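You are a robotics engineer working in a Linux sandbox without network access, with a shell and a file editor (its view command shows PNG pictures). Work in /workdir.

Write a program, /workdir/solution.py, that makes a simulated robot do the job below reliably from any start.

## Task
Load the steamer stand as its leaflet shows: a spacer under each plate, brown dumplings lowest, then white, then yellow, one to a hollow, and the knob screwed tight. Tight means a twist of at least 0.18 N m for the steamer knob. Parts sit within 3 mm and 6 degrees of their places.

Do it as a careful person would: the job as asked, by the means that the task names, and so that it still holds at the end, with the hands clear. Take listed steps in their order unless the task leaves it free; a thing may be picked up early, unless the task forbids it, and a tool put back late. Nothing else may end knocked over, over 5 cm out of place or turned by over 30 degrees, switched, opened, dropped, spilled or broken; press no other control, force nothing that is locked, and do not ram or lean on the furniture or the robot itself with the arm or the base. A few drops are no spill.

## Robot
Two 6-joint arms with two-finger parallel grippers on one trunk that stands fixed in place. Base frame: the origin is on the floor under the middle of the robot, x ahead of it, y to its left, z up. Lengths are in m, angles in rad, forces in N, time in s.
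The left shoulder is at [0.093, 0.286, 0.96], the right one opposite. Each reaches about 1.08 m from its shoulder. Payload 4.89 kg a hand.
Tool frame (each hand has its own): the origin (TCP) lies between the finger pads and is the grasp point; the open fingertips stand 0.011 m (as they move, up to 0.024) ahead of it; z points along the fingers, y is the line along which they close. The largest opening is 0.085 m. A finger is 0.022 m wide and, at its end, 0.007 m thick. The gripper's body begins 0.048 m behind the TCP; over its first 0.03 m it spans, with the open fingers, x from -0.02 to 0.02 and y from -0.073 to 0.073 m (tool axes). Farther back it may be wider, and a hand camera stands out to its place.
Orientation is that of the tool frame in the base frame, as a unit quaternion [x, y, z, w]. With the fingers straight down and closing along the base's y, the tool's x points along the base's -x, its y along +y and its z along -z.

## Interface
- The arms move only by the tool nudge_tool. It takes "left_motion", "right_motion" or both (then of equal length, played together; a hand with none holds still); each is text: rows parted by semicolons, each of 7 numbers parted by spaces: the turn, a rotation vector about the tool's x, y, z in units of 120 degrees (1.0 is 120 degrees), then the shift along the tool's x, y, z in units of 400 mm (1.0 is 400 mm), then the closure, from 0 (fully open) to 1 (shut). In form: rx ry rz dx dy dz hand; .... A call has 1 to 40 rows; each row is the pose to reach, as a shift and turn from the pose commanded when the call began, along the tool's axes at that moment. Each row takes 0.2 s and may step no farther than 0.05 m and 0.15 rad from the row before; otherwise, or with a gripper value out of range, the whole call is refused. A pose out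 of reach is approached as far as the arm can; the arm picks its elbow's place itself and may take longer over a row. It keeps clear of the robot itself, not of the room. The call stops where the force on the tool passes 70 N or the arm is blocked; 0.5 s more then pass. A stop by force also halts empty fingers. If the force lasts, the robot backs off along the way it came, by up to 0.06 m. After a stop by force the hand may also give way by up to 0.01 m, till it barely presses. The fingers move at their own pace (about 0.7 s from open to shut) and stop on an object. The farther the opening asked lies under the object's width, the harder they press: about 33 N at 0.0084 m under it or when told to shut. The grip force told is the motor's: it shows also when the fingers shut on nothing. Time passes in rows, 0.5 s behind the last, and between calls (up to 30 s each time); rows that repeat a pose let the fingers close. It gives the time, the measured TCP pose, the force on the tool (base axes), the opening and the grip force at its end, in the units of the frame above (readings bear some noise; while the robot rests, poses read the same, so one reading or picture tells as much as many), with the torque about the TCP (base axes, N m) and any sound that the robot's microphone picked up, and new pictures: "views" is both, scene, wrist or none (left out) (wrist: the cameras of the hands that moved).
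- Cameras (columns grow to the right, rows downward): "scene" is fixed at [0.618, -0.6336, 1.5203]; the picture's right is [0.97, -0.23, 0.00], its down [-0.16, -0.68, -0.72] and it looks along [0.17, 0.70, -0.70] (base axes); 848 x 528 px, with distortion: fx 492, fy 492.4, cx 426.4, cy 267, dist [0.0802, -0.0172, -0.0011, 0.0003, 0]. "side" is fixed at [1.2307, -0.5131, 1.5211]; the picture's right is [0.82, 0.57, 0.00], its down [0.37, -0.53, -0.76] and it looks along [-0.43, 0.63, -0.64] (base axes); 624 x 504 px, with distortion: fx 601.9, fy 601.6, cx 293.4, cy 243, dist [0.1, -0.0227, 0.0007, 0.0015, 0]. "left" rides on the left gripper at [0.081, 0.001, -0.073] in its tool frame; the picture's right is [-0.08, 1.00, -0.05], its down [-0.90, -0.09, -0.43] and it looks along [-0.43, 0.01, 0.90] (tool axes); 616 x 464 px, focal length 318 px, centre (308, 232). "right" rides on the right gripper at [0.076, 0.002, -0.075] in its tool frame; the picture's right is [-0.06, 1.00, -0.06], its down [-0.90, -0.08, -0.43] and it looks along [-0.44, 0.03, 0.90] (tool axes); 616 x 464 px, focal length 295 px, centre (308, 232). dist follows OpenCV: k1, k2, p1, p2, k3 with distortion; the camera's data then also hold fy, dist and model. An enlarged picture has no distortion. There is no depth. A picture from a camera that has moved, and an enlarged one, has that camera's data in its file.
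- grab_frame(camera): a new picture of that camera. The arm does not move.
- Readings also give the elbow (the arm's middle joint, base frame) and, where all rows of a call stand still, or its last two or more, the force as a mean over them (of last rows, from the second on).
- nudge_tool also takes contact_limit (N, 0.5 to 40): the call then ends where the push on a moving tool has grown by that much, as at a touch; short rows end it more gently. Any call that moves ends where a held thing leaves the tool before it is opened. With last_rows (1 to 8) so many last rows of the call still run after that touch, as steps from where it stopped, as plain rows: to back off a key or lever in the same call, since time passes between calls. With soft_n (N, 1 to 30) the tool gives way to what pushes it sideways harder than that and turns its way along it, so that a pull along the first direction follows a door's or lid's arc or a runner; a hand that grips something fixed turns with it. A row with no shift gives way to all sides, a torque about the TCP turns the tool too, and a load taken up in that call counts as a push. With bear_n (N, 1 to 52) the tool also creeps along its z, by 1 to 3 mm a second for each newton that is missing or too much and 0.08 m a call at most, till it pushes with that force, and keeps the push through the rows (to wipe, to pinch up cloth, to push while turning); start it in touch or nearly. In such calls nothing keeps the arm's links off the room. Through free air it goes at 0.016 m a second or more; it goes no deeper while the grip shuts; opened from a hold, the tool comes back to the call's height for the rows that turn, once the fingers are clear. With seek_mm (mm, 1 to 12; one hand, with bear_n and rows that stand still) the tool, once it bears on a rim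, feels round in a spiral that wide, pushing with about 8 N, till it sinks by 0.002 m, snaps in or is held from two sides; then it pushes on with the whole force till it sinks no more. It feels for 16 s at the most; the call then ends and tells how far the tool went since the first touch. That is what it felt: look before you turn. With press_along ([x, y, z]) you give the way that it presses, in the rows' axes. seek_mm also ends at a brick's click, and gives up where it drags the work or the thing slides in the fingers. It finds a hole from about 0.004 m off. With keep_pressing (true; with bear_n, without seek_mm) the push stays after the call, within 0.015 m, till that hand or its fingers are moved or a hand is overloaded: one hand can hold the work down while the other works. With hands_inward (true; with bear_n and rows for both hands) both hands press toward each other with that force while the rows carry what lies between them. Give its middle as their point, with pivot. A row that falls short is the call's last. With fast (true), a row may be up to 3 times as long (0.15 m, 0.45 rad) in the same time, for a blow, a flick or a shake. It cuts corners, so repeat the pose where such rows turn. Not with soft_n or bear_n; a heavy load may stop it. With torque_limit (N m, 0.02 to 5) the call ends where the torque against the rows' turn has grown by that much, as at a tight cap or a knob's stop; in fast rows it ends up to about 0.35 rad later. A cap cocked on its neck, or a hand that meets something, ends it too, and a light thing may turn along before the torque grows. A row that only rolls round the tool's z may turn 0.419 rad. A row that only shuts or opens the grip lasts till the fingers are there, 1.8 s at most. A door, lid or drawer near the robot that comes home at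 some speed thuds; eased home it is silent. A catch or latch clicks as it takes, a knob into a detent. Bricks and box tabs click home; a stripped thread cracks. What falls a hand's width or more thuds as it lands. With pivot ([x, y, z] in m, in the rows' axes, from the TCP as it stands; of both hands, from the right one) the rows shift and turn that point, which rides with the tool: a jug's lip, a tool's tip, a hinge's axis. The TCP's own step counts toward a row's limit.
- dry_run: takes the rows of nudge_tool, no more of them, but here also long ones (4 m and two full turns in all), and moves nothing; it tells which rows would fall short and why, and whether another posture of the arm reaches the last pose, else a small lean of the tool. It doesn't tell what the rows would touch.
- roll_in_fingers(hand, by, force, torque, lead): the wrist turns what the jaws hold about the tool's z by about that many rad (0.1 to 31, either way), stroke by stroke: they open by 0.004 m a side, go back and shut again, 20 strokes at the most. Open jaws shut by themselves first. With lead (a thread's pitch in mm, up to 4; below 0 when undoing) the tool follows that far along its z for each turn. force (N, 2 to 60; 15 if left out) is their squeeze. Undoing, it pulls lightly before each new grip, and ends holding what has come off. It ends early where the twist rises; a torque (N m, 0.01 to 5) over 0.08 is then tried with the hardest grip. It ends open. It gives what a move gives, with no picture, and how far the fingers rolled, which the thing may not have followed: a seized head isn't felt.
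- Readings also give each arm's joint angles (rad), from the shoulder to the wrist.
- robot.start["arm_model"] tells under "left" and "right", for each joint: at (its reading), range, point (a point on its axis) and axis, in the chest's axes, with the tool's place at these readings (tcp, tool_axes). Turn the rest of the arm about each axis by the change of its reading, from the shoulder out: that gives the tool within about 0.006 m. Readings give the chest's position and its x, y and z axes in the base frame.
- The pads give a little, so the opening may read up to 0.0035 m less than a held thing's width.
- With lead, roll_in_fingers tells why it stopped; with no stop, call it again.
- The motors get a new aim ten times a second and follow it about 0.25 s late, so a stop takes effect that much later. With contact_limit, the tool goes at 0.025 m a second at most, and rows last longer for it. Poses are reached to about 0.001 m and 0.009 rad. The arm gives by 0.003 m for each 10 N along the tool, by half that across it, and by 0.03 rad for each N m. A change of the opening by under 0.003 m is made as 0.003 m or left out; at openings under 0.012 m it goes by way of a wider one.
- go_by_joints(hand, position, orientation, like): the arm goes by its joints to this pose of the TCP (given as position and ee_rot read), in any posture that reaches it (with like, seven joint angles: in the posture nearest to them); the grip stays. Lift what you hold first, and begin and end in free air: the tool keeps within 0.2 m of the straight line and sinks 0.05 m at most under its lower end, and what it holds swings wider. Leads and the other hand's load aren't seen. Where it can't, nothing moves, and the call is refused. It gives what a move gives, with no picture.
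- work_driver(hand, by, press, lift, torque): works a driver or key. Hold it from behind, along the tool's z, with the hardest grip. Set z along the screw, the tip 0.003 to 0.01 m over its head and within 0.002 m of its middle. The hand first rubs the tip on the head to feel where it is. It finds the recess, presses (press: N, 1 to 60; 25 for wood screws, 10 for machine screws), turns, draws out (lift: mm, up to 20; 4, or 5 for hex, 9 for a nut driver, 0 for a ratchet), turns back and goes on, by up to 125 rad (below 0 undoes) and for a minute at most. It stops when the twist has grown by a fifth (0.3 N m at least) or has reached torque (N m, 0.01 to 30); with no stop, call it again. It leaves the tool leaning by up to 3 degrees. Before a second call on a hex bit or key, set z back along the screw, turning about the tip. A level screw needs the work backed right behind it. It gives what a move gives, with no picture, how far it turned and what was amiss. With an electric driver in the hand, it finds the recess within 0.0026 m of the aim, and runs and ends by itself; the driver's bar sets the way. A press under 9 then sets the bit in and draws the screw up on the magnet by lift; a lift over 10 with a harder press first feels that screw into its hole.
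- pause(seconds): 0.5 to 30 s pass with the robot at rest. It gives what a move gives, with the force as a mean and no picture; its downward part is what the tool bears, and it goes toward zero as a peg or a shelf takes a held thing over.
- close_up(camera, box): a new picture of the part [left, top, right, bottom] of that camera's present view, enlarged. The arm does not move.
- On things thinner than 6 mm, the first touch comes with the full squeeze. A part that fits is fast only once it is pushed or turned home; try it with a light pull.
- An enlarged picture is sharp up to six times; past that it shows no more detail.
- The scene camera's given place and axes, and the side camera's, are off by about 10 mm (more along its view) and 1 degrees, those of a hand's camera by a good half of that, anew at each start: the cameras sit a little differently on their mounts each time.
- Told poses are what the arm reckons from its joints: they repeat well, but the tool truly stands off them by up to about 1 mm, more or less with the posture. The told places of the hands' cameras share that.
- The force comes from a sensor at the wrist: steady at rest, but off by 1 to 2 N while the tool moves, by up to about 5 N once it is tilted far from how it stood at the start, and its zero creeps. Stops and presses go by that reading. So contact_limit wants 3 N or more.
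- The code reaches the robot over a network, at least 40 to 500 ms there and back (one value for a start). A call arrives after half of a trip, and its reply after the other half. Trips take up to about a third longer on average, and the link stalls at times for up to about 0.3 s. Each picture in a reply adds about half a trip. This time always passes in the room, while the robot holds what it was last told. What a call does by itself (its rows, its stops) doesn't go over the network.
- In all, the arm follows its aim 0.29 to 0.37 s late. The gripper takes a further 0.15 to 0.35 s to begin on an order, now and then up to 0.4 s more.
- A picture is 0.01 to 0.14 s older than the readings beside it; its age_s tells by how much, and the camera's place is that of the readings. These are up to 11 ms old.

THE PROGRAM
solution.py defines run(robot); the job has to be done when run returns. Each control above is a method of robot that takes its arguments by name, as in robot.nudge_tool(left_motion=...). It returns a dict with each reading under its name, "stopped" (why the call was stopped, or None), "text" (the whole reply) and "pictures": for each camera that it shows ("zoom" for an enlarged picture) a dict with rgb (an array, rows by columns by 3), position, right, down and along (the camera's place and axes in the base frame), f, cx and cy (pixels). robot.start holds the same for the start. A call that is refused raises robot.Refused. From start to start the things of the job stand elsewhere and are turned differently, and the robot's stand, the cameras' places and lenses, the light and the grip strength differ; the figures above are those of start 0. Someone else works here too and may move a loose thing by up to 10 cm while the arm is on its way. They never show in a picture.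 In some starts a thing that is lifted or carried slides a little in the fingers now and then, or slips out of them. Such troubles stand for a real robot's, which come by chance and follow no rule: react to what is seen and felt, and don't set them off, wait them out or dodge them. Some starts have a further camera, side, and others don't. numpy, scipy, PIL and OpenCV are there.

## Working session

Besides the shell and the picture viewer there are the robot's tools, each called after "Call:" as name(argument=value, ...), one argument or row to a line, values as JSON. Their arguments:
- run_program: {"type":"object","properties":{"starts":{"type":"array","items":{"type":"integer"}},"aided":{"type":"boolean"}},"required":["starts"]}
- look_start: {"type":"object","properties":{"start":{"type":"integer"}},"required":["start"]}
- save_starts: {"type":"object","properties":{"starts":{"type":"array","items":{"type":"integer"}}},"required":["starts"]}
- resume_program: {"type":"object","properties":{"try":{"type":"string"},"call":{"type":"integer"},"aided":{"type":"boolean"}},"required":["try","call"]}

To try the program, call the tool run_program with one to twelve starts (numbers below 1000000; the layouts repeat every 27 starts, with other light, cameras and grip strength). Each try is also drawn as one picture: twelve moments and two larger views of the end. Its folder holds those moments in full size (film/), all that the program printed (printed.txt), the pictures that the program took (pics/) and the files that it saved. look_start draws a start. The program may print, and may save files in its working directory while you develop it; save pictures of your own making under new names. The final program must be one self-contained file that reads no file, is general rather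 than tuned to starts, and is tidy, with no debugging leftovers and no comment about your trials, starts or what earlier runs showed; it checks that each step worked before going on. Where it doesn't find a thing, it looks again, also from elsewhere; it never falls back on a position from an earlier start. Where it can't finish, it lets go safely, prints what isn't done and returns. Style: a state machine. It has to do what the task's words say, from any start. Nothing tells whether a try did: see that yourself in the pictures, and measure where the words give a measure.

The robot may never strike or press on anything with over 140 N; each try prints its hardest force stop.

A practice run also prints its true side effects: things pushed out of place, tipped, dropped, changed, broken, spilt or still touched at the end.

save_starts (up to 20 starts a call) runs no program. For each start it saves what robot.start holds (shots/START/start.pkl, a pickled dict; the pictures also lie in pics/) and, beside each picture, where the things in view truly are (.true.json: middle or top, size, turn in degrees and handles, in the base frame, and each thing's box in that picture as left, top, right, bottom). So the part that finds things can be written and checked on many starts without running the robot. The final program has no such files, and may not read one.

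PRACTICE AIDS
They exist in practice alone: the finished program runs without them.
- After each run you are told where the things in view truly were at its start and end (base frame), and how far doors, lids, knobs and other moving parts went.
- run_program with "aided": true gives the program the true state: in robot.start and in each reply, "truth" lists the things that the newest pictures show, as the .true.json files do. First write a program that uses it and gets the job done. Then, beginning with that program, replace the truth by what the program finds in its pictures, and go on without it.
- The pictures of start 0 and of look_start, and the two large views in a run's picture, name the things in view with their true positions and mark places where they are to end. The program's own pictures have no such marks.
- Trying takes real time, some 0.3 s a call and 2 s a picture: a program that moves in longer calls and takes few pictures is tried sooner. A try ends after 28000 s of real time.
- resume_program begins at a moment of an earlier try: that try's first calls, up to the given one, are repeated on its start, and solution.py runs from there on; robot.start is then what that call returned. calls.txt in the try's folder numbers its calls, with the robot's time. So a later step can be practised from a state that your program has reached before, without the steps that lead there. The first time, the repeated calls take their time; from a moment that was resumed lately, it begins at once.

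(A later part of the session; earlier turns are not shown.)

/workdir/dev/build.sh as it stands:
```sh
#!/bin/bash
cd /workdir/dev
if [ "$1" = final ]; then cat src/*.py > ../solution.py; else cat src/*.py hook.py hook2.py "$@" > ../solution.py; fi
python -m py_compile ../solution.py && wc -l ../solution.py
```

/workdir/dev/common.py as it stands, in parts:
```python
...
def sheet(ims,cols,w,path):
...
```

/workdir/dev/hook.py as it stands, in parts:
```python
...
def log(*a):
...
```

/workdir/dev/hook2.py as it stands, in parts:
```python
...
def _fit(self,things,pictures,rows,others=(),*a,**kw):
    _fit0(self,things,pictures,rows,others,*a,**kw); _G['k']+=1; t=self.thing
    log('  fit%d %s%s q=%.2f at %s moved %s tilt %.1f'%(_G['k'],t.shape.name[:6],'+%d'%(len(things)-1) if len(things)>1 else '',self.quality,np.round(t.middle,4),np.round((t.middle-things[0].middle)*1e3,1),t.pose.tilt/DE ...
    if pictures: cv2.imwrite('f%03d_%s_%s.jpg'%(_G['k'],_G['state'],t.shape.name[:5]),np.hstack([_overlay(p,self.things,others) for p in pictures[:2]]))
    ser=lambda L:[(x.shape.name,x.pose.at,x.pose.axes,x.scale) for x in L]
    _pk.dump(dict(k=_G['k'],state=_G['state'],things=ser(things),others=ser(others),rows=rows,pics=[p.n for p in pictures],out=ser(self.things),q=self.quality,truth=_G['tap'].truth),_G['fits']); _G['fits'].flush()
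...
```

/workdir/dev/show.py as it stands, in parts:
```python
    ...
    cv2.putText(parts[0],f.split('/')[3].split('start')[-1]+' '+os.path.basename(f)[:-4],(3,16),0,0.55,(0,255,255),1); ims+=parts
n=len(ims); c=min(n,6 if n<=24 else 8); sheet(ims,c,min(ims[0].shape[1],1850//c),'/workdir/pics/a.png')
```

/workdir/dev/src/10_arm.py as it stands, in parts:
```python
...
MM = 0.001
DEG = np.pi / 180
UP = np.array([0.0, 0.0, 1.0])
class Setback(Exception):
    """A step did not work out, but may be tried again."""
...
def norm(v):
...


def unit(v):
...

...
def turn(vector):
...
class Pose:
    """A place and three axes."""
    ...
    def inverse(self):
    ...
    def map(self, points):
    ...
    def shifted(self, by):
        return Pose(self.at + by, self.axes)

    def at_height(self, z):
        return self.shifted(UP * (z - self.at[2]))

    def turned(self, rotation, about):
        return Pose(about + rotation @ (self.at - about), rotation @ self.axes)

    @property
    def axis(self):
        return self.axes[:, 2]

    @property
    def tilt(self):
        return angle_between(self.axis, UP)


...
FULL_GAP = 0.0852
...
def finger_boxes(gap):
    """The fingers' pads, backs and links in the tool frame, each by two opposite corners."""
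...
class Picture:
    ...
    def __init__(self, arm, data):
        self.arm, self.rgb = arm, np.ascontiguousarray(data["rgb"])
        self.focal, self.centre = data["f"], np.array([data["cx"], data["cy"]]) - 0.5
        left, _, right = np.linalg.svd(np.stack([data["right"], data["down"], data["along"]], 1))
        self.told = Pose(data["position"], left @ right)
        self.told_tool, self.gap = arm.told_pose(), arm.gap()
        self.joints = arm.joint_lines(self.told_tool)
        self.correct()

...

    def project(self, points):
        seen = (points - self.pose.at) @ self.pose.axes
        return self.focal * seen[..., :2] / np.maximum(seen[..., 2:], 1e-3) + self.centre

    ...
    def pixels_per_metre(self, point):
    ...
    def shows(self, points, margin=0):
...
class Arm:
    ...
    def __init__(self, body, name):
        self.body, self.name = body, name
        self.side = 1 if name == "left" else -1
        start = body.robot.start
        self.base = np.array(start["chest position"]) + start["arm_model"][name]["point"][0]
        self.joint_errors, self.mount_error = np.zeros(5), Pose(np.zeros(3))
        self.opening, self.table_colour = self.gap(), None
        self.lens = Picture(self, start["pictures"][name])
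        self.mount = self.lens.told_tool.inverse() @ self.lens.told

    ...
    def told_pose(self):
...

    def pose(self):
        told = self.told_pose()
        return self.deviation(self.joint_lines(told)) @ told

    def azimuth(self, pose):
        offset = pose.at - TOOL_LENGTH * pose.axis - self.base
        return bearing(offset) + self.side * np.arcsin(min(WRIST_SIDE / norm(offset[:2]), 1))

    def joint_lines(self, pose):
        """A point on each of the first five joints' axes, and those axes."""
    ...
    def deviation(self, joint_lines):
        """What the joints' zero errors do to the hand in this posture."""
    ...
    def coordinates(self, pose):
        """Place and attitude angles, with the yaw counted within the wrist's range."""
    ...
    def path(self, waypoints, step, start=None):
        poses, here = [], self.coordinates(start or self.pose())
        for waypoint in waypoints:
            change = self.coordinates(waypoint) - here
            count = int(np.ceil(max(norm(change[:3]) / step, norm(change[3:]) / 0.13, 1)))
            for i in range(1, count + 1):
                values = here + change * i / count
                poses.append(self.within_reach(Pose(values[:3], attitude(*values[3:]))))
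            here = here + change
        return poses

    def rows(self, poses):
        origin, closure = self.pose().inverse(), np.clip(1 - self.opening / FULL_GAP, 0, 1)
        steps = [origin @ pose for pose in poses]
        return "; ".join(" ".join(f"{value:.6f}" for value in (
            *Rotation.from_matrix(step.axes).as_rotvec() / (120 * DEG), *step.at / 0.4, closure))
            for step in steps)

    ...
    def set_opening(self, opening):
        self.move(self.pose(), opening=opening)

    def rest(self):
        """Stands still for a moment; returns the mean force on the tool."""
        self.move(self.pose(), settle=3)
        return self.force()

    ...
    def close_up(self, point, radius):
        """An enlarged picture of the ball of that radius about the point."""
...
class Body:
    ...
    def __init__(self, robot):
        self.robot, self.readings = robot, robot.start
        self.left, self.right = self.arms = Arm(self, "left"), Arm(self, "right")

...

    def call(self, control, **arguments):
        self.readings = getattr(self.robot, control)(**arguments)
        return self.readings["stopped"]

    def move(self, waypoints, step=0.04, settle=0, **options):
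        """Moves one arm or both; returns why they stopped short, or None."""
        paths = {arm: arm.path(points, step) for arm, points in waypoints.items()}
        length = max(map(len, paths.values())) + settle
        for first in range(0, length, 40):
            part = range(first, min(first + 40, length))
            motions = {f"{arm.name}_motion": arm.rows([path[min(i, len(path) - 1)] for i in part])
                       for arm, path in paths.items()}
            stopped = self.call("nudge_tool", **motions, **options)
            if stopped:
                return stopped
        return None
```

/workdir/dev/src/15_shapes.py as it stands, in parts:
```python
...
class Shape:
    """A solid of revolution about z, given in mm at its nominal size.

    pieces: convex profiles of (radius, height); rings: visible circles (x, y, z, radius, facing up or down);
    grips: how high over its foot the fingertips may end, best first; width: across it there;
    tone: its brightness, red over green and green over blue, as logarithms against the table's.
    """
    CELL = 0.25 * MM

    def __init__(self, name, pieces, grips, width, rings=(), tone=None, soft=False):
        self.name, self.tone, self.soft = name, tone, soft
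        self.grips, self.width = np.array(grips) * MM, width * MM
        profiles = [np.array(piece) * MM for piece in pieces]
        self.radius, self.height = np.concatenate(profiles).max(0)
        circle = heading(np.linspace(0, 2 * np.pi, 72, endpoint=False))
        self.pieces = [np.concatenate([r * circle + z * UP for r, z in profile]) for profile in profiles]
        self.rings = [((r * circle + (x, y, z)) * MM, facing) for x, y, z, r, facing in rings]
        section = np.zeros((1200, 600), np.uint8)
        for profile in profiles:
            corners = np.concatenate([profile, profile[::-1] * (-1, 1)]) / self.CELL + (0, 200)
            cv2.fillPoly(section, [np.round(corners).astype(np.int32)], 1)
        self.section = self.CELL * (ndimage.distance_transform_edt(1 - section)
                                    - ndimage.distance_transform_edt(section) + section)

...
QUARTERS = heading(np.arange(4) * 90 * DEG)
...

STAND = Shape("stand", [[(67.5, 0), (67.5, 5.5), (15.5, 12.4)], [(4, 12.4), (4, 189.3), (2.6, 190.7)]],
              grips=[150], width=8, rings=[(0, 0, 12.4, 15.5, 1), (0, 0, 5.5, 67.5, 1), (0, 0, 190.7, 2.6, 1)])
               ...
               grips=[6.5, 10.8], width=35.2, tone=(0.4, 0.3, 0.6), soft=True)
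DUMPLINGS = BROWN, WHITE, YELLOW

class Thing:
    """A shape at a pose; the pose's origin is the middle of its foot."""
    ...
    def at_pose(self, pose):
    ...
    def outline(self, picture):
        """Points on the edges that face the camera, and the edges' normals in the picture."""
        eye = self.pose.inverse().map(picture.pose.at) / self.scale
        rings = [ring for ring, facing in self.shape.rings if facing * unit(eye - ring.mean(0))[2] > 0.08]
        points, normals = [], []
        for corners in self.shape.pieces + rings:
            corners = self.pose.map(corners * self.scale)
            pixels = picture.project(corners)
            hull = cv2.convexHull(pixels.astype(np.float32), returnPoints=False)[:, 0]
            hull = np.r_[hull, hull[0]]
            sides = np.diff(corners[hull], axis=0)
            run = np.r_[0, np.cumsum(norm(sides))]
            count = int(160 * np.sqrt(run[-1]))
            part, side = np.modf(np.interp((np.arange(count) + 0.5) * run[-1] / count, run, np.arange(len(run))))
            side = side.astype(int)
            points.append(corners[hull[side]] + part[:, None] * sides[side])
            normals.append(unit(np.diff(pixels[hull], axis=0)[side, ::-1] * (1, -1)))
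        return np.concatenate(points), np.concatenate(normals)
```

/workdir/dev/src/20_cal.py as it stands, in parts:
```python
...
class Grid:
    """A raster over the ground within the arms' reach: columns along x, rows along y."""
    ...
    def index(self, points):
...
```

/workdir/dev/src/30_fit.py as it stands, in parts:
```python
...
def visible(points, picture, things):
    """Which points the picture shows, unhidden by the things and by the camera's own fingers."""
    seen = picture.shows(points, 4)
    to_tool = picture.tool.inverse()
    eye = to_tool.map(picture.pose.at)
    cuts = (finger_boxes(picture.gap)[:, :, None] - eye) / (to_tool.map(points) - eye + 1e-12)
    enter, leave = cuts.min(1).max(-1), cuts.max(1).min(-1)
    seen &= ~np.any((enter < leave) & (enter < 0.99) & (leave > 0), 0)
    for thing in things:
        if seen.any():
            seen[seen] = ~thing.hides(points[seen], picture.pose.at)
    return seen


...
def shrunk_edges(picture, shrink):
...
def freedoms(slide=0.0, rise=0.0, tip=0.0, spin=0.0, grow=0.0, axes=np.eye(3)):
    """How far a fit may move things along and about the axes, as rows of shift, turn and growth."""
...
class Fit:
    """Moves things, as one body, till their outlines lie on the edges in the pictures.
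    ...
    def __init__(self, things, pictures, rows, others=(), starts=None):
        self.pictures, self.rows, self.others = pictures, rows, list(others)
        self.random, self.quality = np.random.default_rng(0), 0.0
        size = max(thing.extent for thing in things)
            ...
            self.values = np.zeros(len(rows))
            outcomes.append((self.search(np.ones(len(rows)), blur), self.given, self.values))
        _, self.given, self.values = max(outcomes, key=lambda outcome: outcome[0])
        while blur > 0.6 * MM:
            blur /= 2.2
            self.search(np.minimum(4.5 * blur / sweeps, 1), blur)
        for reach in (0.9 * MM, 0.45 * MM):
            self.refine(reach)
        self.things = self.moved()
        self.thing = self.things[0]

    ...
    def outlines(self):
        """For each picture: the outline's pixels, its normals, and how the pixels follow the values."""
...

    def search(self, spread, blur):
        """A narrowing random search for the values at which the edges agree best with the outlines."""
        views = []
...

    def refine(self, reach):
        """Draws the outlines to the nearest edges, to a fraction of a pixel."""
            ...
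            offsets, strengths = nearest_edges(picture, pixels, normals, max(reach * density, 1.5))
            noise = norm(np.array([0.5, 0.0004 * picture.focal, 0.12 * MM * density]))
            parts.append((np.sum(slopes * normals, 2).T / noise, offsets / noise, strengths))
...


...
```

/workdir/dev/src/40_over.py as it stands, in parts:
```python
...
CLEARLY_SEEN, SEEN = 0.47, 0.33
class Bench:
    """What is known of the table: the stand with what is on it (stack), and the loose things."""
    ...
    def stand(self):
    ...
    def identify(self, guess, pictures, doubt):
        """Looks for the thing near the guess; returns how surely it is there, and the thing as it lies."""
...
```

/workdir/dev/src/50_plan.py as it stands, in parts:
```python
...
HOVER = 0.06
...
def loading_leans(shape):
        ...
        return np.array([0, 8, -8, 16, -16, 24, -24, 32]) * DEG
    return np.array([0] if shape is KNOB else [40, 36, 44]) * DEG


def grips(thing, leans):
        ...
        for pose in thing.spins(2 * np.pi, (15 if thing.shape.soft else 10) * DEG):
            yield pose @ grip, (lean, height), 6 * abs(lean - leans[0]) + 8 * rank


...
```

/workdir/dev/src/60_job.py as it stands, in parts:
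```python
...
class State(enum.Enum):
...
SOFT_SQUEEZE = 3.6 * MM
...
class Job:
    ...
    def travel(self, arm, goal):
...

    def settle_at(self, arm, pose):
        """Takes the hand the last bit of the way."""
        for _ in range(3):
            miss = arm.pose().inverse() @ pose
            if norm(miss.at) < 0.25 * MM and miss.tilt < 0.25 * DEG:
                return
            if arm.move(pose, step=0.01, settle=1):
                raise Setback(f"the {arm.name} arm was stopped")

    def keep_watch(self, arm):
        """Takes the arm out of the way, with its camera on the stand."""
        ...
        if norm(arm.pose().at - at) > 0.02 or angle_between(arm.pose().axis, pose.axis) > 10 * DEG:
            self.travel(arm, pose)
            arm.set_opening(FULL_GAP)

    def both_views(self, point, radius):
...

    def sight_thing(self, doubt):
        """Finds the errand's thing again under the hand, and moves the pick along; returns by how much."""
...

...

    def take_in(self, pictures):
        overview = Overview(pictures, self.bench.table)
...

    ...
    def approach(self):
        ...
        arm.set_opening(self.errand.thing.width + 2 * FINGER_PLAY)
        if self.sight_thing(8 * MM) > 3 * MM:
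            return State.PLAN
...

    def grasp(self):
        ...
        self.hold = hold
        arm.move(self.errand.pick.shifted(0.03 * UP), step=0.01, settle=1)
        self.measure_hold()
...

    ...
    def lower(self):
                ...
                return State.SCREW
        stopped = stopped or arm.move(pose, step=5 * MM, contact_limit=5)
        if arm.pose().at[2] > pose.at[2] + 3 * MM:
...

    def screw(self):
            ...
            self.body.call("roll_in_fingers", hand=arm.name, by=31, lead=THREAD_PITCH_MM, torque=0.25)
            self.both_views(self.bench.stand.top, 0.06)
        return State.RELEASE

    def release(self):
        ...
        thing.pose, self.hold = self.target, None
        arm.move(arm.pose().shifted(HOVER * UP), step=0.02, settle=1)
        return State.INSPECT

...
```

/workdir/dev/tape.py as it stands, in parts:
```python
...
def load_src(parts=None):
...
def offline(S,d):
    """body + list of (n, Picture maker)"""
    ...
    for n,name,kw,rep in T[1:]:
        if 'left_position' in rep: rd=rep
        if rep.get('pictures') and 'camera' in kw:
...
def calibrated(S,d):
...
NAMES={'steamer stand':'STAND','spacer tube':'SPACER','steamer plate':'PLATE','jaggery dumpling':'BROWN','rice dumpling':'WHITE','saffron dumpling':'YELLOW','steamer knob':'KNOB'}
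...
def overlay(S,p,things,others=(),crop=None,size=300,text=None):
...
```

```bash
cd /workdir/dev; cat > ed.py <<'E'
class Ed:
    def __init__(s,f): s.f='/workdir/dev/'+f; s.s=open(s.f).read()
    def __enter__(s): return s
    def __exit__(s,t,*a):
        if t is None: open(s.f,'w').write(s.s)
    def rep(s,a,b):
        assert a in s.s,('missing',a); s.s=s.s.replace(a,b)
    def span(s,a,b,new):
        i=s.s.index(a); j=s.s.index(b,i+1) if b else len(s.s); s.s=s.s[:i]+new+s.s[j:]
E
python - <<'E'
from ed import Ed
with Ed('src/10_arm.py') as e:
    e.rep('''        self.told_tool, self.gap = arm.told_pose(), arm.gap()
        self.joints = arm.joint_lines(self.told_tool)
''','''        self.told_tool = arm.told_pose()
        self.joints = arm.joint_lines(self.told_tool)
        self.hands = [(hand, hand.told_pose(), hand.gap()) for hand in arm.body.arms]
''')
    e.span('''    @property
    def tool(self)''','    def project','')
    e.rep("self.robot, self.readings = robot, robot.start","self.robot, self.readings, self.arms = robot, robot.start, ()")
    e.rep("        self.opening, self.table_colour = self.gap(), None\n","        self.commanded, self.opening, self.table_colour = self.told_pose(), self.gap(), None\n")
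    e.span('''    def pose(self):''','    def azimuth','''    def calibrated(self, told):
        return self.deviation(self.joint_lines(told)) @ told

    def pose(self):
        return self.calibrated(self.told_pose())

    def aim(self):
        """The commanded pose; the arm rests within a millimetre of it."""
        return self.calibrated(self.commanded)

    def reckon(self, commanded):
        """Keeps track of the commanded pose, which the readings show only to within the arm's play."""
        miss = commanded.inverse() @ self.told_pose()
        twist = Rotation.from_matrix(miss.axes).as_rotvec()
        share = 0.2 if norm(miss.at) < 2.5 * MM and norm(twist) < 2 * DEG else 1
        self.commanded = commanded @ Pose(share * miss.at, turn(share * twist))

''')
    e.rep("self.coordinates(start or self.pose())","self.coordinates(start or self.aim())")
    e.rep('''    def rows(self, poses):
        origin, closure = self.pose().inverse(),''','''    def commands(self, waypoints, step):
        """The path in the arm's own reckoning."""
        poses = [self.deviation(self.joint_lines(pose)).inverse() @ pose for pose in self.path(waypoints, step)]
        return poses or [self.commanded]

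    def rows(self, poses):
        origin, closure = self.commanded.inverse(),''')
    e.rep("self.move(self.pose(), opening=opening)","self.move(opening=opening)")
    e.rep("self.move(self.pose(), settle=3)","self.move(settle=3)")
    e.span("    def call(self, control",None,'''    def call(self, control, **arguments):
        self.readings = getattr(self.robot, control)(**arguments)
        return self.readings["stopped"]

    def move(self, waypoints, step=0.04, settle=0, **options):
        """Moves one arm or both; returns why they stopped short, or None."""
        paths = {arm: arm.commands(points, step) for arm, points in waypoints.items()}
        length = max(map(len, paths.values())) + settle
        for first in range(0, length, 40):
            parts = {arm: (path + path[-1:] * length)[first:min(first + 40, length)] for arm, path in paths.items()}
            stopped = self.call("nudge_tool", **options,
                                **{f"{arm.name}_motion": arm.rows(part) for arm, part in parts.items()})
            for arm, part in parts.items():
                arm.reckon(arm.told_pose() if stopped else part[-1])
            if stopped:
                return stopped
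        return None
''')
with Ed('src/15_shapes.py') as e:
    e.rep("rings: visible circles (x, y, z, radius, facing up or down);","rings: creases (x, y, z, radius, slopes of the normals of\n    the faces that show them, in degrees); detail: how closely real things follow the profiles;")
    e.rep("rings=(), tone=None, soft=False):\n        self.name, self.tone, self.soft = name, tone, soft","rings=(), detail=0.12, tone=None, soft=False):\n        self.name, self.tone, self.soft, self.detail = name, tone, soft, detail * MM")
    e.rep("self.rings = [((r * circle + (x, y, z)) * MM, facing) for x, y, z, r, facing in rings]",'''self.rings = [((r * circle + (x, y, z)) * MM, np.array(slopes) * DEG) for x, y, z, r, *slopes in rings]''')
    e.span("STAND = Shape","DUMPLINGS =",'''
def tube_end(radius, z, side):
    """The creases of a chamfered tube's upper (side 1) or lower (side -1) end."""
    return [(0, 0, z - side * depth, r, *(side * np.array(slopes))) for depth, r, *slopes in
            ((0.7, radius, 0, 45), (0, radius - 0.7, 45, 90), (0, 5.1, 90), (0.7, 4.4, 90, 135))]


STAND = Shape("stand", [[(67.5, 0), (67.5, 5.5), (15.5, 12.4)], [(4, 12.4), (4, 189.3), (2.6, 190.7)]],
              grips=[150], width=8, rings=[(0, 0, 5.5, 67.5, 0, 82), (0, 0, 12.4, 15.5, 90), (0, 0, 190.7, 2.6, 45, 90)])
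SPACER = Shape("spacer", [[(9.3, 0), (10, 0.7), (10, 23.3), (9.3, 24)]],
               grips=[5, 10], width=20, rings=tube_end(10, 24, 1) + tube_end(10, 0, -1))
PLATE = Shape("plate", [[(77.2, 10.8), (78, 12), (77.2, 13)], [(11, 12.4), (11, 29.3), (10.3, 30)]],
              grips=[14.2], width=22,
              rings=tube_end(11, 30, 1) + [(43.7 * x, 43.7 * y, 12.4, 25.1, 90) for x, y, _ in QUARTERS]
              + [(r * x, r * y, 12.4, 2.3, 90) for r in (50.5, 62.7) for x, y, _ in QUARTERS @ turn(45 * DEG * UP)])
KNOB = Shape("knob", [[(9.5, 0), (9.5, 16)], [(9.5, 16), (14.5, 20.5), (15.6, 24), (15.6, 34), (13.3, 37)]],
             grips=[19, 23], width=31, rings=[(0, 0, 37, 13.3, 40, 90), (0, 0, 0, 4.4, -90)],
             detail=0.35, tone=(-0.5, 0.15, -0.04))
BROWN = Shape("brown dumpling", [[(12, 0), (16.6, 3.3), (17.9, 8), (17.9, 13.5), (16.6, 18), (12.5, 21), (3, 22)]],
              grips=[6.5, 10.8], width=36, detail=0.35, tone=(0.1, 0.47, 0.25), soft=True)
WHITE = Shape("white dumpling", [[(17 * np.cos(a), 14.5 + 17 * np.sin(a)) for a in np.linspace(-58.5, 85, 14) * DEG]],
              grips=[8.5, 11], width=34, rings=[(0, 0, 0, 8.9, -55, -90)], detail=0.3, tone=(0.8, 0.16, -0.04), soft=True)
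YELLOW = Shape("yellow dumpling", [[(14, 0), (16.2, 2), (17.6, 8.5), (17, 14), (14, 20.5), (1.2, 35.5)]],
               grips=[6.5, 10.8], width=35.2, detail=0.45, tone=(0.4, 0.3, 0.6), soft=True)
''')
    e.span("        eye = self.pose.inverse().map(picture.pose.at)",None,'''        points, normals = [], []
        for corners, slopes in [(piece, ()) for piece in self.shape.pieces] + self.shape.rings:
            corners = self.pose.map(corners * self.scale)
            pixels = picture.project(corners)
            hull = cv2.convexHull(pixels.astype(np.float32), returnPoints=False)[:, 0]
            hull = np.append(hull, hull[0])
            sides = np.diff(corners[hull], axis=0)
            run = np.append(0, np.cumsum(norm(sides)))
            count = int(160 * np.sqrt(run[-1])) + 1
            part, side = np.modf(np.interp((np.arange(count) + 0.5) * run[-1] / count, run, np.arange(len(run))))
            side, facing = side.astype(int), np.ones(count, bool)
            edge = corners[hull[side]] + part[:, None] * sides[side]
            for slope in slopes:
                face = np.cos(slope) * unit(edge - corners.mean(0)) + np.sin(slope) * self.pose.axis
                facing &= np.sum(face * unit(picture.pose.at - edge), 1) > 0.02
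            points.append(edge[facing])
            normals.append(unit(np.diff(pixels[hull], axis=0)[side[facing], ::-1] * (1, -1)))
        return np.concatenate(points), np.concatenate(normals)
''')
with Ed('src/30_fit.py') as e:
    e.span('    """Which points the picture shows','    for thing in things:','''    """Which points the picture shows, unhidden by the things and by the fingers."""
    seen = picture.shows(points, 4)
    for arm, told, gap in picture.hands:
        to_tool = arm.calibrated(told).inverse()
        eye = to_tool.map(picture.pose.at)
        cuts = (finger_boxes(gap) - eye)[..., None] / (to_tool.map(points) - eye + 1e-12).T
        enter, leave = cuts.min(1).max(1), cuts.max(1).min(1)
        seen &= ~np.any((enter < leave) & (enter < 0.99) & (leave > 0), 0)
''')
    e.rep('''        while blur > 0.6 * MM:
            blur /= 2.2
            self.search(np.minimum(4.5 * blur / sweeps, 1), blur)
        for reach in (0.9 * MM, 0.45 * MM):
            self.refine(reach)
''','''        finest = max(things[0].shape.detail, 0.7 / max((p.pixels_per_metre(things[0].middle) for p in pictures), default=1))
        while blur > 1.5 * finest:
            blur = max(blur / 2.2, finest)
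            self.search(blur, 4.5 * blur)
        for reach in (3 * finest, 1.5 * finest):
            self.refine(reach)
''')
    e.rep("self.search(np.ones(len(rows)), blur)","self.search(blur, np.inf)")
    e.span("    def search(self","    def refine",'''    def search(self, blur, span):
        """A narrowing random search, which moves the outlines by about span at most, for their best
        agreement with the edges at that blur. Returns this agreement."""
        views, count = [], len(self.rows)
        stiffness = np.eye(count)
        for picture, density, pixels, normals, slopes in self.outlines():
            shrink = 0.8 ** np.clip(np.round(np.log(blur * density) / np.log(1.25)), 0, 15)
            some = slice(None, None, len(pixels) // 200 + 1)
            views.append((shrunk_edges(picture, shrink), (pixels[some] + 0.5) * shrink + 1,
                          (normals[some] @ (1, -1j)) ** 2, slopes[:, some] * shrink))
            across = np.sum(slopes * normals, 2) / (density * span)
            stiffness += across @ across.T / (len(pixels) * len(self.pictures))
        amounts, directions = np.linalg.eigh(stiffness)
        basis = (directions / np.sqrt(amounts)).T
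        trials = self.random.uniform(-1, 1, (min(50 * 2 ** count, 1200), count))
        trials[0] = 0
        for scatter in np.geomspace(0.25, 0.02, 3 + count):
            steps = trials @ basis
            scores = -0.5 * norm(self.values + steps) ** 2
            for field, pixels, normals, slopes in views:
                spots = (pixels + np.tensordot(steps, slopes, 1)).astype(int)
                rows, columns = (np.clip(spots[..., 1 - k], 0, field.shape[k] - 1) for k in (0, 1))
                scores += (field[rows, columns] @ normals).real
            best = trials[np.argsort(-scores)[:10]]
            trials = np.repeat(best, 16, 0)
            trials = np.where(self.random.random(trials.shape) < 0.3 / count,
                              self.random.uniform(-1, 1, trials.shape),
                              trials + self.random.normal(0, scatter, trials.shape))
            trials = np.concatenate([best, trials])
        self.values = self.values + best[0] @ basis
        return scores.max() / (20 + sum(len(pixels) for _, pixels, _, _ in views))

''')
    e.rep("0.12 * MM * density","self.given[0].shape.detail * density")
E
cat >> tape.py <<'E'
def read_pk(f):
    f=open(f,'rb'); L=[]
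    while True:
        try: L.append(pickle.load(f))
        except Exception: return L
class Run:
    def __init__(s,S,d):
        s.S=S; s.d=d=glob.glob('/workdir/runs/'+d)[0] if not d.startswith('/') else d; s.body,s.P,s.T=offline(S,d); s.SH={x.name:x for x in (S.STAND,S.SPACER,S.PLATE,S.KNOB,*S.DUMPLINGS)}
        s.b=b=pickle.load(open(sorted(glob.glob(d+'/bench*.pkl'))[0],'rb'))
        for a,v in zip(s.body.arms,b['arms']): a.mount_error,a.joint_errors,a.mount,a.table_colour=S.Pose(*v[:2]),v[2],S.Pose(*v[3:5]),v[5]
        s.fits={f['k']:f for f in read_pk(d+'/fits.pkl')}; s.name=d.split('start')[-1]
    def things(s,L): return [s.S.Thing(s.SH[n],s.S.Pose(a,x),k) for n,a,x,k in L]
    def pics(s,L): return [s.P[n]() for n in L]
    def bench(s,i=0):
        S=s.S; b=pickle.load(open(sorted(glob.glob(s.d+'/bench*.pkl'))[i],'rb')); B=S.Bench(b['table']); B.scale,B.relief,B.room,B.grid=b['scale'],np.float64(b['relief']),np.float64(b['room']),S.Grid(0.0015)
        L=s.things(b['things']); B.stack,B.loose=L[:b['n']],L[b['n']:]; return B
    def true(s,f,t):
        c=[x for x in (f['truth'] or []) if getattr(s.S,NAMES.get(x['name'],'UP')) is t.shape]
        x=min(c,key=lambda x:np.linalg.norm(x['centre']-t.middle),default=None)
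        return x if x and np.linalg.norm(x['centre']-t.middle)<0.03 else None
E
cat > t7.py <<'E'
from tape import *
S=load_src(); ims=[]
for d in sorted(glob.glob('/workdir/runs/009_*')):
    R=Run(S,d); t=R.things(R.fits[28]['things'])[0]; p=R.pics(R.fits[28]['pics']+R.fits[29]['pics'])
    def rep(n,f,k): x=R.true(R.fits[k],f.thing); print(R.name,n,'q %.2f'%f.quality,(f.thing.middle-x['centre'])*1e3,'tilt %.1f'%(f.thing.pose.tilt/S.DEG),x['tilt'],np.round(f.values@f.rows*[1e3,1e3,1e3,57,57,57,1],1))
    f=S.Fit([t],p[:1],S.freedoms(0.008)); rep('hover',f,28); ims.append(overlay(S,p[0],f.things,crop=1.2))
    f=S.Fit(f.things,p,S.freedoms(0.002,0.002)); rep('both',f,29); ims.append(overlay(S,p[1],f.things,crop=1.2)); a=p[1].arm
    R.body.readings=[r for n,_,kw,r in R.T if n<R.fits[30]['pics'][0] and 'left_position' in r][-2]; hold=a.pose().inverse()@f.thing.pose
    for k in(30,31):
        p=R.pics(R.fits[k]['pics']); tool=a.calibrated(p[0].told_tool)
        for n in (1,2):
            g=S.Fit([t.at_pose(tool@hold)],p[:n],S.freedoms(0.006,0.0015,1*S.DEG,10*S.DEG,axes=np.roll(tool.axes,1,1))); rep('hand%d'%n,g,k)
        ims+=[overlay(S,q,g.things,crop=1.2) for q in p]
sheet(ims,6,300,'/workdir/pics/a.png')
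E
python t7.py
```

```text
15 hover q 0.84 [ 0.2921  0.0639 -0.5309] tilt 0.0 0 [ 0.2 -0.1  0.   0.   0.   0.   0. ]
15 both q 0.78 [-0.3375  0.0533 -0.115 ] tilt 0.0 0 [-0.6 -0.   0.4  0.   0.   0.   0. ]
15 hand1 q 0.83 [-1.3257 -0.4308  0.0648] tilt 0.1 0 [-0.5  0.8 -0.1 -0.   0.1 -0.   0. ]
15 hand2 q 0.80 [-1.151  -0.3963  0.034 ] tilt 0.1 0 [-0.4  0.9 -0.1  0.   0.   0.   0. ]
15 hand1 q 0.65 [ 1.7415  1.0133 -1.1876] tilt 1.6 5 [ 1.7  1.8 -1.3 -2.4  6.3 -0.   0. ]
15 hand2 q 0.77 [-0.5703  0.3033  0.0525] tilt 5.1 5 [-0.6  1.1 -0.1 -0.1  0.1 -0.   0. ]
17 hover q 0.85 [ 0.805   0.2077 -0.7797] tilt 0.0 0 [ 0.1 -0.3  0.   0.   0.   0.   0. ]
17 both q 0.85 [ 0.587   0.2536 -0.6641] tilt 0.0 0 [-0.2  0.   0.1  0.   0.   0.   0. ]
17 hand1 q 0.62 [-3.5963 -0.8227  1.2651] tilt 2.3 1 [-3.6 -0.6  0.9  0.4  1.7 -0.   0. ]
17 hand2 q 0.66 [-0.4541  0.5254 -0.4297] tilt 8.1 1 [-0.5  0.8 -0.8  0.2  7.5 -0.   0. ]
17 hand1 q 0.56 [ 4.9614  1.9313 -1.5821] tilt 5.5 8 [ 4.8  1.3 -0.9 -1.4  2.4 -0.1  0. ]
17 hand2 q 0.60 [ 0.1481  1.4485 -1.1632] tilt 2.9 8 [-0.   0.8 -0.5 -1.5  5.  -0.   0. ]
24 hover q 0.83 [-0.0646 -0.2062 -0.7907] tilt 0.0 0 [0.4 0.6 0.  0.  0.  0.  0. ]
24 both q 0.87 [-0.5114 -0.3891 -0.4966] tilt 0.0 0 [-0.4 -0.2  0.3  0.   0.   0.   0. ]
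24 hand1 q 0.78 [ 0.044  -0.064  -0.2207] tilt 0.7 1 [-0.2 -0.7  0.  -0.2  0.1 -0.   0. ]
24 hand2 q 0.69 [ 0.0415  0.0636 -0.43  ] tilt 2.1 1 [-0.2 -0.6 -0.2 -1.2  1.2  0.   0. ]
24 hand1 q 0.78 [-3.7902 -0.8124  0.1643] tilt 0.4 2 [-3.3 -1.6  0.5 -0.3  3.   0.   0. ]
24 hand2 q 0.74 [-0.8318  0.4394 -0.5815] tilt 0.5 2 [-0.3 -0.3 -0.2 -0.6  2.9  0.   0. ]
```

View /workdir/pics/a.png

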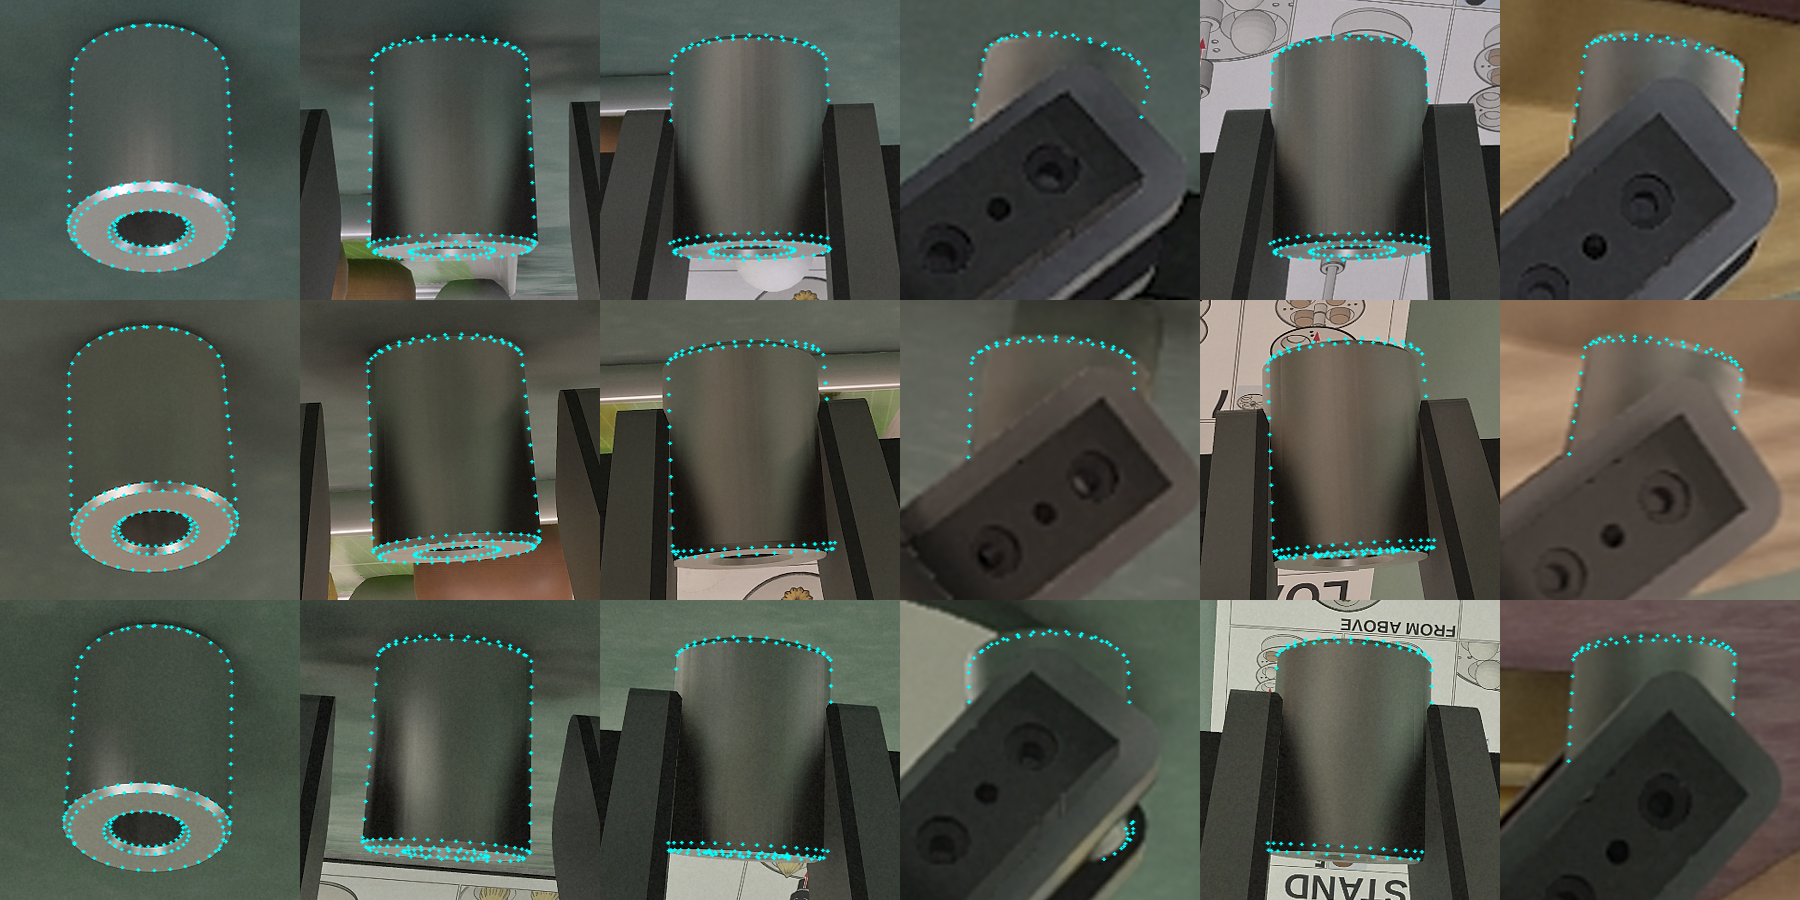

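```bash
cd /workdir/dev; python - <<'E'
from ed import Ed
with Ed('src/15_shapes.py') as e: e.rep("grips=[5, 10], width=20","grips=[9], width=20")
with Ed('src/50_plan.py') as e:
    e.rep("[40, 36, 44]","[38, 35, 43]")
    e.rep("6 * abs(lean - leans[0])","(15 if thing.shape.soft else 6) * abs(lean - leans[0])")
with Ed('src/60_job.py') as e:
    e.span("    def settle_at","    def keep_watch",'''    def settle_at(self, arm, pose):
        """Takes the hand the last bit of the way."""
        miss = arm.pose().inverse() @ pose
        if (norm(miss.at) > 0.9 * MM or miss.tilt > 0.5 * DEG) and arm.move(pose, step=0.01, settle=1):
            raise Setback(f"the {arm.name} arm was stopped")

''')
    e.rep('''            self.travel(arm, pose)
            arm.set_opening(FULL_GAP)
''','''            self.travel(arm, pose)
''')
    e.span("    def sight_thing","    def take_in",'''    def follow(self, seen):
        """Takes over where the errand's thing was seen, and moves the pick along; returns by how much."""
        errand = self.errand
        shift = seen.middle - errand.thing.middle
        errand.thing.pose, errand.pick = seen.pose, errand.pick.shifted(shift)
        return norm(shift)

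    def measure_hold(self):
        """Sees how the thing sits in the fingers."""
        arm, thing = self.errand.arm, self.errand.thing
        tool = arm.pose()
        held = thing.at_pose(tool @ self.hold)
        if not thing.shape.soft and arm.gap() < thing.width - 5 * MM:
            self.hold = None
            raise Setback(f"the {thing.shape.name} is not in the fingers")
        rows = freedoms(slide=0.4 * MM, rise=0.8 * MM, tip=0.3 * DEG, spin=0.5 * DEG, axes=np.roll(tool.axes, 1, 1))
        pictures = self.both_views(held.middle, held.extent + 10 * MM)
        fit = Fit([held], pictures[:1], rows)
        if fit.quality < 0.2:
            raise Setback(f"the {thing.shape.name} is not seen in the fingers")

''')
    e.span("        if self.sight_thing(8 * MM)","        arm.move(self.errand.pick.shifted(0.03",'''        thing = self.errand.thing
        self.pictures = [arm.close_up(thing.middle, thing.extent + 0.013)]
        quality, seen = self.bench.identify(thing, self.pictures, 8 * MM)
        if quality < SEEN:
            raise Setback(f"the {thing.shape.name} is not where it was")
        return State.PLAN if self.follow(seen) > 3 * MM else State.GRASP

    def grasp(self):
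        arm, thing = self.errand.arm, self.errand.thing
        if arm.move(self.errand.pick, step=5 * MM, contact_limit=4):
            raise Setback(f"the hand met something on its way to the {thing.shape.name}")
        self.pictures.append(arm.close_up(thing.middle, thing.extent + 0.01))
        fit = Fit([thing], self.pictures, freedoms(slide=1.5 * MM, rise=MM), self.bench.things(without=[thing]))
        self.follow(fit.thing)
        self.settle_at(arm, self.errand.pick)
        hold = arm.pose().inverse() @ thing.pose
        arm.set_opening(thing.width - SOFT_SQUEEZE if thing.shape.soft else 0)
        self.hold = hold.shifted((0, -hold.at[1], 0))
''')
    e.rep("arm.move(pose, step=5 * MM, contact_limit=5)","arm.move(pose, step=5 * MM, contact_limit=12 if self.errand.loads and not thing.shape.soft else 4)")
    e.rep('''            self.both_views(self.bench.stand.top, 0.06)
''','''            arm.reckon(arm.told_pose())
            self.both_views(self.bench.stand.top, 0.06)
''')
    e.rep("arm.move(arm.pose().shifted(HOVER * UP)","arm.move(arm.aim().shifted(HOVER * UP)")
E
./build.sh
```

```text
1552 ../solution.py
```

Call:
run_program(
  starts=[15,17,24,7],
  aided=true,
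)

```text
start 15: the program ran to its end; ended at 524 s after 324 calls; force stops 0; side effects: none; picture: runs/011_start15/film.png
truly, at the start (base frame, m): steamer stand middle [0.934, 0.034, 0.842], turned 108.0 degrees; spacer tube middle [0.644, -0.183, 0.76], turned -10.0 degrees; steamer plate middle [0.741, 0.174, 0.763], turned -31.0 degrees; jaggery dumpling middle [0.779, -0.21, 0.763], turned -62.0 degrees; jaggery dumpling middle [0.871, -0.368, 0.763], turned 148.0 degrees; jaggery dumpling middle [0.852, -0.187, 0.763], turned 93.0 degrees; jaggery dumpling middle [0.805, -0.307, 0.763], turned 9.0 degrees; spacer tube middle [0.887, -0.081, 0.76], turned 153.0 degrees; steamer plate middle [0.718, 0.354, 0.763], turned -43.0 degrees; rice dumpling middle [0.922, -0.141, 0.768], turned -36.0 degrees; rice dumpling middle [0.856, -0.25, 0.768], turned -28.0 degrees; rice dumpling middle [0.785, -0.26, 0.768], turned -24.0 degrees; rice dumpling middle [0.803, -0.353, 0.768], turned -105.0 degrees; spacer tube middle [1.092, -0.262, 0.76], turned -27.0 degrees; steamer plate middle [0.878, 0.275, 0.763], turned -28.0 degrees; saffron dumpling middle [0.864, -0.307, 0.77], turned -19.0 degrees
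truly, at the end (base frame, m): steamer stand middle [0.8, -0.03, 0.842], turned 106.0 degrees; spacer tube middle [0.8, -0.03, 0.772], turned 3.0 degrees; steamer plate middle [0.799, -0.03, 0.852], turned -67.0 degrees; jaggery dumpling middle [0.779, -0.21, 0.763], turned -62.0 degrees; jaggery dumpling middle [0.812, -0.071, 0.797], turned -76.0 degrees; jaggery dumpling middle [0.759, -0.042, 0.797], turned 154.0 degrees; jaggery dumpling middle [0.79, 0.01, 0.797], turned 84.0 degrees; spacer tube middle [0.8, -0.031, 0.878], turned -153.0 degrees; steamer plate middle [0.8, -0.031, 0.798], turned -75.0 degrees; rice dumpling middle [0.838, -0.014, 0.855], turned -27.0 degrees; rice dumpling middle [0.782, 0.01, 0.855], turned -49.0 degrees; rice dumpling middle [0.815, -0.07, 0.855], turned -48.0 degrees; rice dumpling middle [0.76, -0.047, 0.855], turned -97.0 degrees; spacer tube middle [0.8, -0.031, 0.825], turned -8.0 degrees; steamer plate middle [0.88, 0.274, 0.763], turned -24.0 degrees; saffron dumpling middle [0.864, -0.307, 0.77], turned -19.0 degrees
carry: the left arm did not arrive (stopped in row 6 (left hand): the held thing left the tool; the commanded pose is now the measured one)
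left to load: 6

start 17: the program ran to its end; ended at 204 s after 103 calls; force stops 0; side effects: ds plate1 is still touched; picture: runs/011_start17/film.png
truly, at the start (base frame, m): steamer stand middle [0.853, 0.047, 0.852], turned -168.0 degrees; spacer tube middle [0.674, -0.265, 0.763], turned -105.0 degrees; steamer plate middle [0.719, 0.25, 0.766], turned -54.0 degrees; jaggery dumpling middle [0.805, -0.122, 0.765], turned -112.0 degrees; jaggery dumpling middle [0.774, -0.313, 0.766], turned -29.0 degrees; jaggery dumpling middle [0.841, -0.254, 0.765], turned 51.0 degrees; jaggery dumpling middle [0.908, -0.276, 0.765], turned 177.0 degrees; spacer tube middle [0.98, -0.061, 0.763], turned -9.0 degrees; steamer plate middle [0.715, 0.444, 0.766], turned -44.0 degrees; rice dumpling middle [0.853, -0.109, 0.77], turned 57.0 degrees; rice dumpling middle [0.881, -0.317, 0.77], turned 149.0 degrees; rice dumpling middle [0.775, -0.246, 0.77], turned 0.0 degrees; rice dumpling middle [0.9, -0.17, 0.77], turned 91.0 degrees; spacer tube middle [0.672, -0.176, 0.763], turned -17.0 degrees; steamer plate middle [0.908, 0.339, 0.766], turned -27.0 degrees; saffron dumpling middle [0.781, -0.188, 0.773], turned -70.0 degrees
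truly, at the end (base frame, m): steamer stand middle [0.755, 0.045, 0.852], turned -168.0 degrees; spacer tube middle [0.755, 0.045, 0.776], turned -85.0 degrees; steamer plate middle [0.719, 0.25, 0.766], turned -54.0 degrees; jaggery dumpling middle [0.805, -0.122, 0.765], turned -112.0 degrees; jaggery dumpling middle [0.774, -0.313, 0.766], turned -29.0 degrees; jaggery dumpling middle [0.841, -0.254, 0.765], turned 51.0 degrees; jaggery dumpling middle [0.908, -0.276, 0.765], turned 177.0 degrees; spacer tube middle [0.98, -0.061, 0.763], turned -9.0 degrees; steamer plate middle [0.522, 0.492, 1.066], turned -123.0 degrees; rice dumpling middle [0.853, -0.109, 0.77], turned 57.0 degrees; rice dumpling middle [0.881, -0.317, 0.77], turned 149.0 degrees; rice dumpling middle [0.775, -0.246, 0.77], turned 0.0 degrees; rice dumpling middle [0.9, -0.17, 0.77], turned 91.0 degrees; spacer tube middle [0.672, -0.176, 0.763], turned -17.0 degrees; steamer plate middle [0.908, 0.339, 0.766], turned -27.0 degrees; saffron dumpling middle [0.781, -0.188, 0.773], turned -70.0 degrees
approach: the stand is not where it was
lower: the plate did not go down (stopped in row 8 (left hand): the force on the tool changed by as much as was asked; the commanded pose now lies on the row's line, as far along as the tool got)
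left to load: 18

start 24: the program ran to its end; ended at 154 s after 86 calls; force stops 0; side effects: ds plate1 is still touched; picture: runs/011_start24/film.png
truly, at the start (base frame, m): steamer stand middle [0.857, -0.073, 0.829], turned 170.0 degrees; spacer tube middle [0.741, -0.046, 0.747], turned 175.0 degrees; steamer plate middle [0.699, 0.138, 0.75], turned -59.0 degrees; jaggery dumpling middle [0.883, -0.397, 0.75], turned -36.0 degrees; jaggery dumpling middle [0.858, -0.26, 0.75], turned -1.0 degrees; jaggery dumpling middle [0.912, -0.254, 0.75], turned 52.0 degrees; jaggery dumpling middle [0.922, -0.2, 0.75], turned -113.0 degrees; spacer tube middle [0.695, -0.246, 0.747], turned 77.0 degrees; steamer plate middle [0.699, 0.404, 0.75], turned 5.0 degrees; rice dumpling middle [0.977, -0.245, 0.754], turned 95.0 degrees; rice dumpling middle [0.987, -0.397, 0.754], turned 17.0 degrees; rice dumpling middle [0.937, -0.304, 0.754], turned -98.0 degrees; rice dumpling middle [0.936, -0.367, 0.754], turned 79.0 degrees; spacer tube middle [1.01, -0.456, 0.747], turned 158.0 degrees; steamer plate middle [0.957, 0.241, 0.75], turned 144.0 degrees; saffron dumpling middle [0.979, -0.176, 0.757], turned 138.0 degrees
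truly, at the end (base frame, m): steamer stand middle [0.741, -0.175, 0.829], turned 173.0 degrees; spacer tube middle [0.725, -0.15, 0.757], turned 162.0 degrees; steamer plate middle [0.699, 0.138, 0.75], turned -59.0 degrees; jaggery dumpling middle [0.883, -0.397, 0.75], turned -36.0 degrees; jaggery dumpling middle [0.858, -0.26, 0.75], turned -1.0 degrees; jaggery dumpling middle [0.912, -0.254, 0.75], turned 52.0 degrees; jaggery dumpling middle [0.922, -0.2, 0.75], turned -113.0 degrees; spacer tube middle [0.695, -0.246, 0.747], turned 77.0 degrees; steamer plate middle [0.523, 0.49, 1.051], turned -96.0 degrees; rice dumpling middle [0.977, -0.245, 0.754], turned 95.0 degrees; rice dumpling middle [0.987, -0.397, 0.754], turned 17.0 degrees; rice dumpling middle [0.937, -0.304, 0.754], turned -98.0 degrees; rice dumpling middle [0.936, -0.367, 0.754], turned 79.0 degrees; spacer tube middle [1.01, -0.456, 0.747], turned 158.0 degrees; steamer plate middle [0.957, 0.241, 0.75], turned 144.0 degrees; saffron dumpling middle [0.979, -0.176, 0.757], turned 138.0 degrees
lower: the plate did not go down (stopped in row 9 (left hand): the force on the tool changed by as much as was asked; the commanded pose now lies on the row's line, as far along as the tool got)
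left to load: 18

start 7: the program ran to its end; ended at 338 s after 163 calls; force stops 0; side effects: none; picture: runs/011_start7/film.png
truly, at the start (base frame, m): steamer stand middle [0.961, 0.091, 0.831], turned -47.0 degrees; spacer tube middle [0.611, -0.089, 0.751], turned 47.0 degrees; steamer plate middle [0.744, 0.241, 0.754], turned -40.0 degrees; jaggery dumpling middle [0.878, -0.236, 0.754], turned -32.0 degrees; jaggery dumpling middle [0.754, -0.144, 0.754], turned 70.0 degrees; jaggery dumpling middle [0.832, -0.199, 0.754], turned -62.0 degrees; jaggery dumpling middle [0.741, -0.255, 0.754], turned -141.0 degrees; spacer tube middle [0.829, 0.073, 0.751], turned 173.0 degrees; steamer plate middle [0.723, 0.454, 0.754], turned -59.0 degrees; rice dumpling middle [0.877, -0.104, 0.758], turned 63.0 degrees; rice dumpling middle [0.808, -0.146, 0.758], turned -125.0 degrees; rice dumpling middle [0.832, -0.076, 0.758], turned 24.0 degrees; rice dumpling middle [0.87, -0.293, 0.758], turned -9.0 degrees; spacer tube middle [0.626, -0.186, 0.751], turned 95.0 degrees; steamer plate middle [0.915, 0.365, 0.754], turned -65.0 degrees; saffron dumpling middle [0.773, -0.07, 0.761], turned 37.0 degrees
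truly, at the end (base frame, m): steamer stand middle [0.725, 0.076, 0.831], turned -44.0 degrees; spacer tube middle [0.611, -0.089, 0.751], turned 47.0 degrees; steamer plate middle [0.744, 0.241, 0.754], turned -40.0 degrees; jaggery dumpling middle [0.684, 0.075, 0.787], turned 15.0 degrees; jaggery dumpling middle [0.754, -0.145, 0.754], turned 70.0 degrees; jaggery dumpling middle [0.727, 0.033, 0.787], turned 0.0 degrees; jaggery dumpling middle [0.723, 0.118, 0.787], turned -94.0 degrees; spacer tube middle [0.829, 0.073, 0.751], turned 173.0 degrees; steamer plate middle [0.725, 0.075, 0.788], turned -89.0 degrees; rice dumpling middle [0.877, -0.104, 0.758], turned 63.0 degrees; rice dumpling middle [0.808, -0.146, 0.758], turned -125.0 degrees; rice dumpling middle [0.832, -0.076, 0.758], turned 24.0 degrees; rice dumpling middle [0.87, -0.293, 0.758], turned -9.0 degrees; spacer tube middle [0.725, 0.075, 0.762], turned 109.0 degrees; steamer plate middle [0.915, 0.365, 0.754], turned -65.0 degrees; saffron dumpling middle [0.773, -0.07, 0.761], turned 37.0 degrees
carry: the brown dumpling is not seen in the fingers
left to load: 14
```

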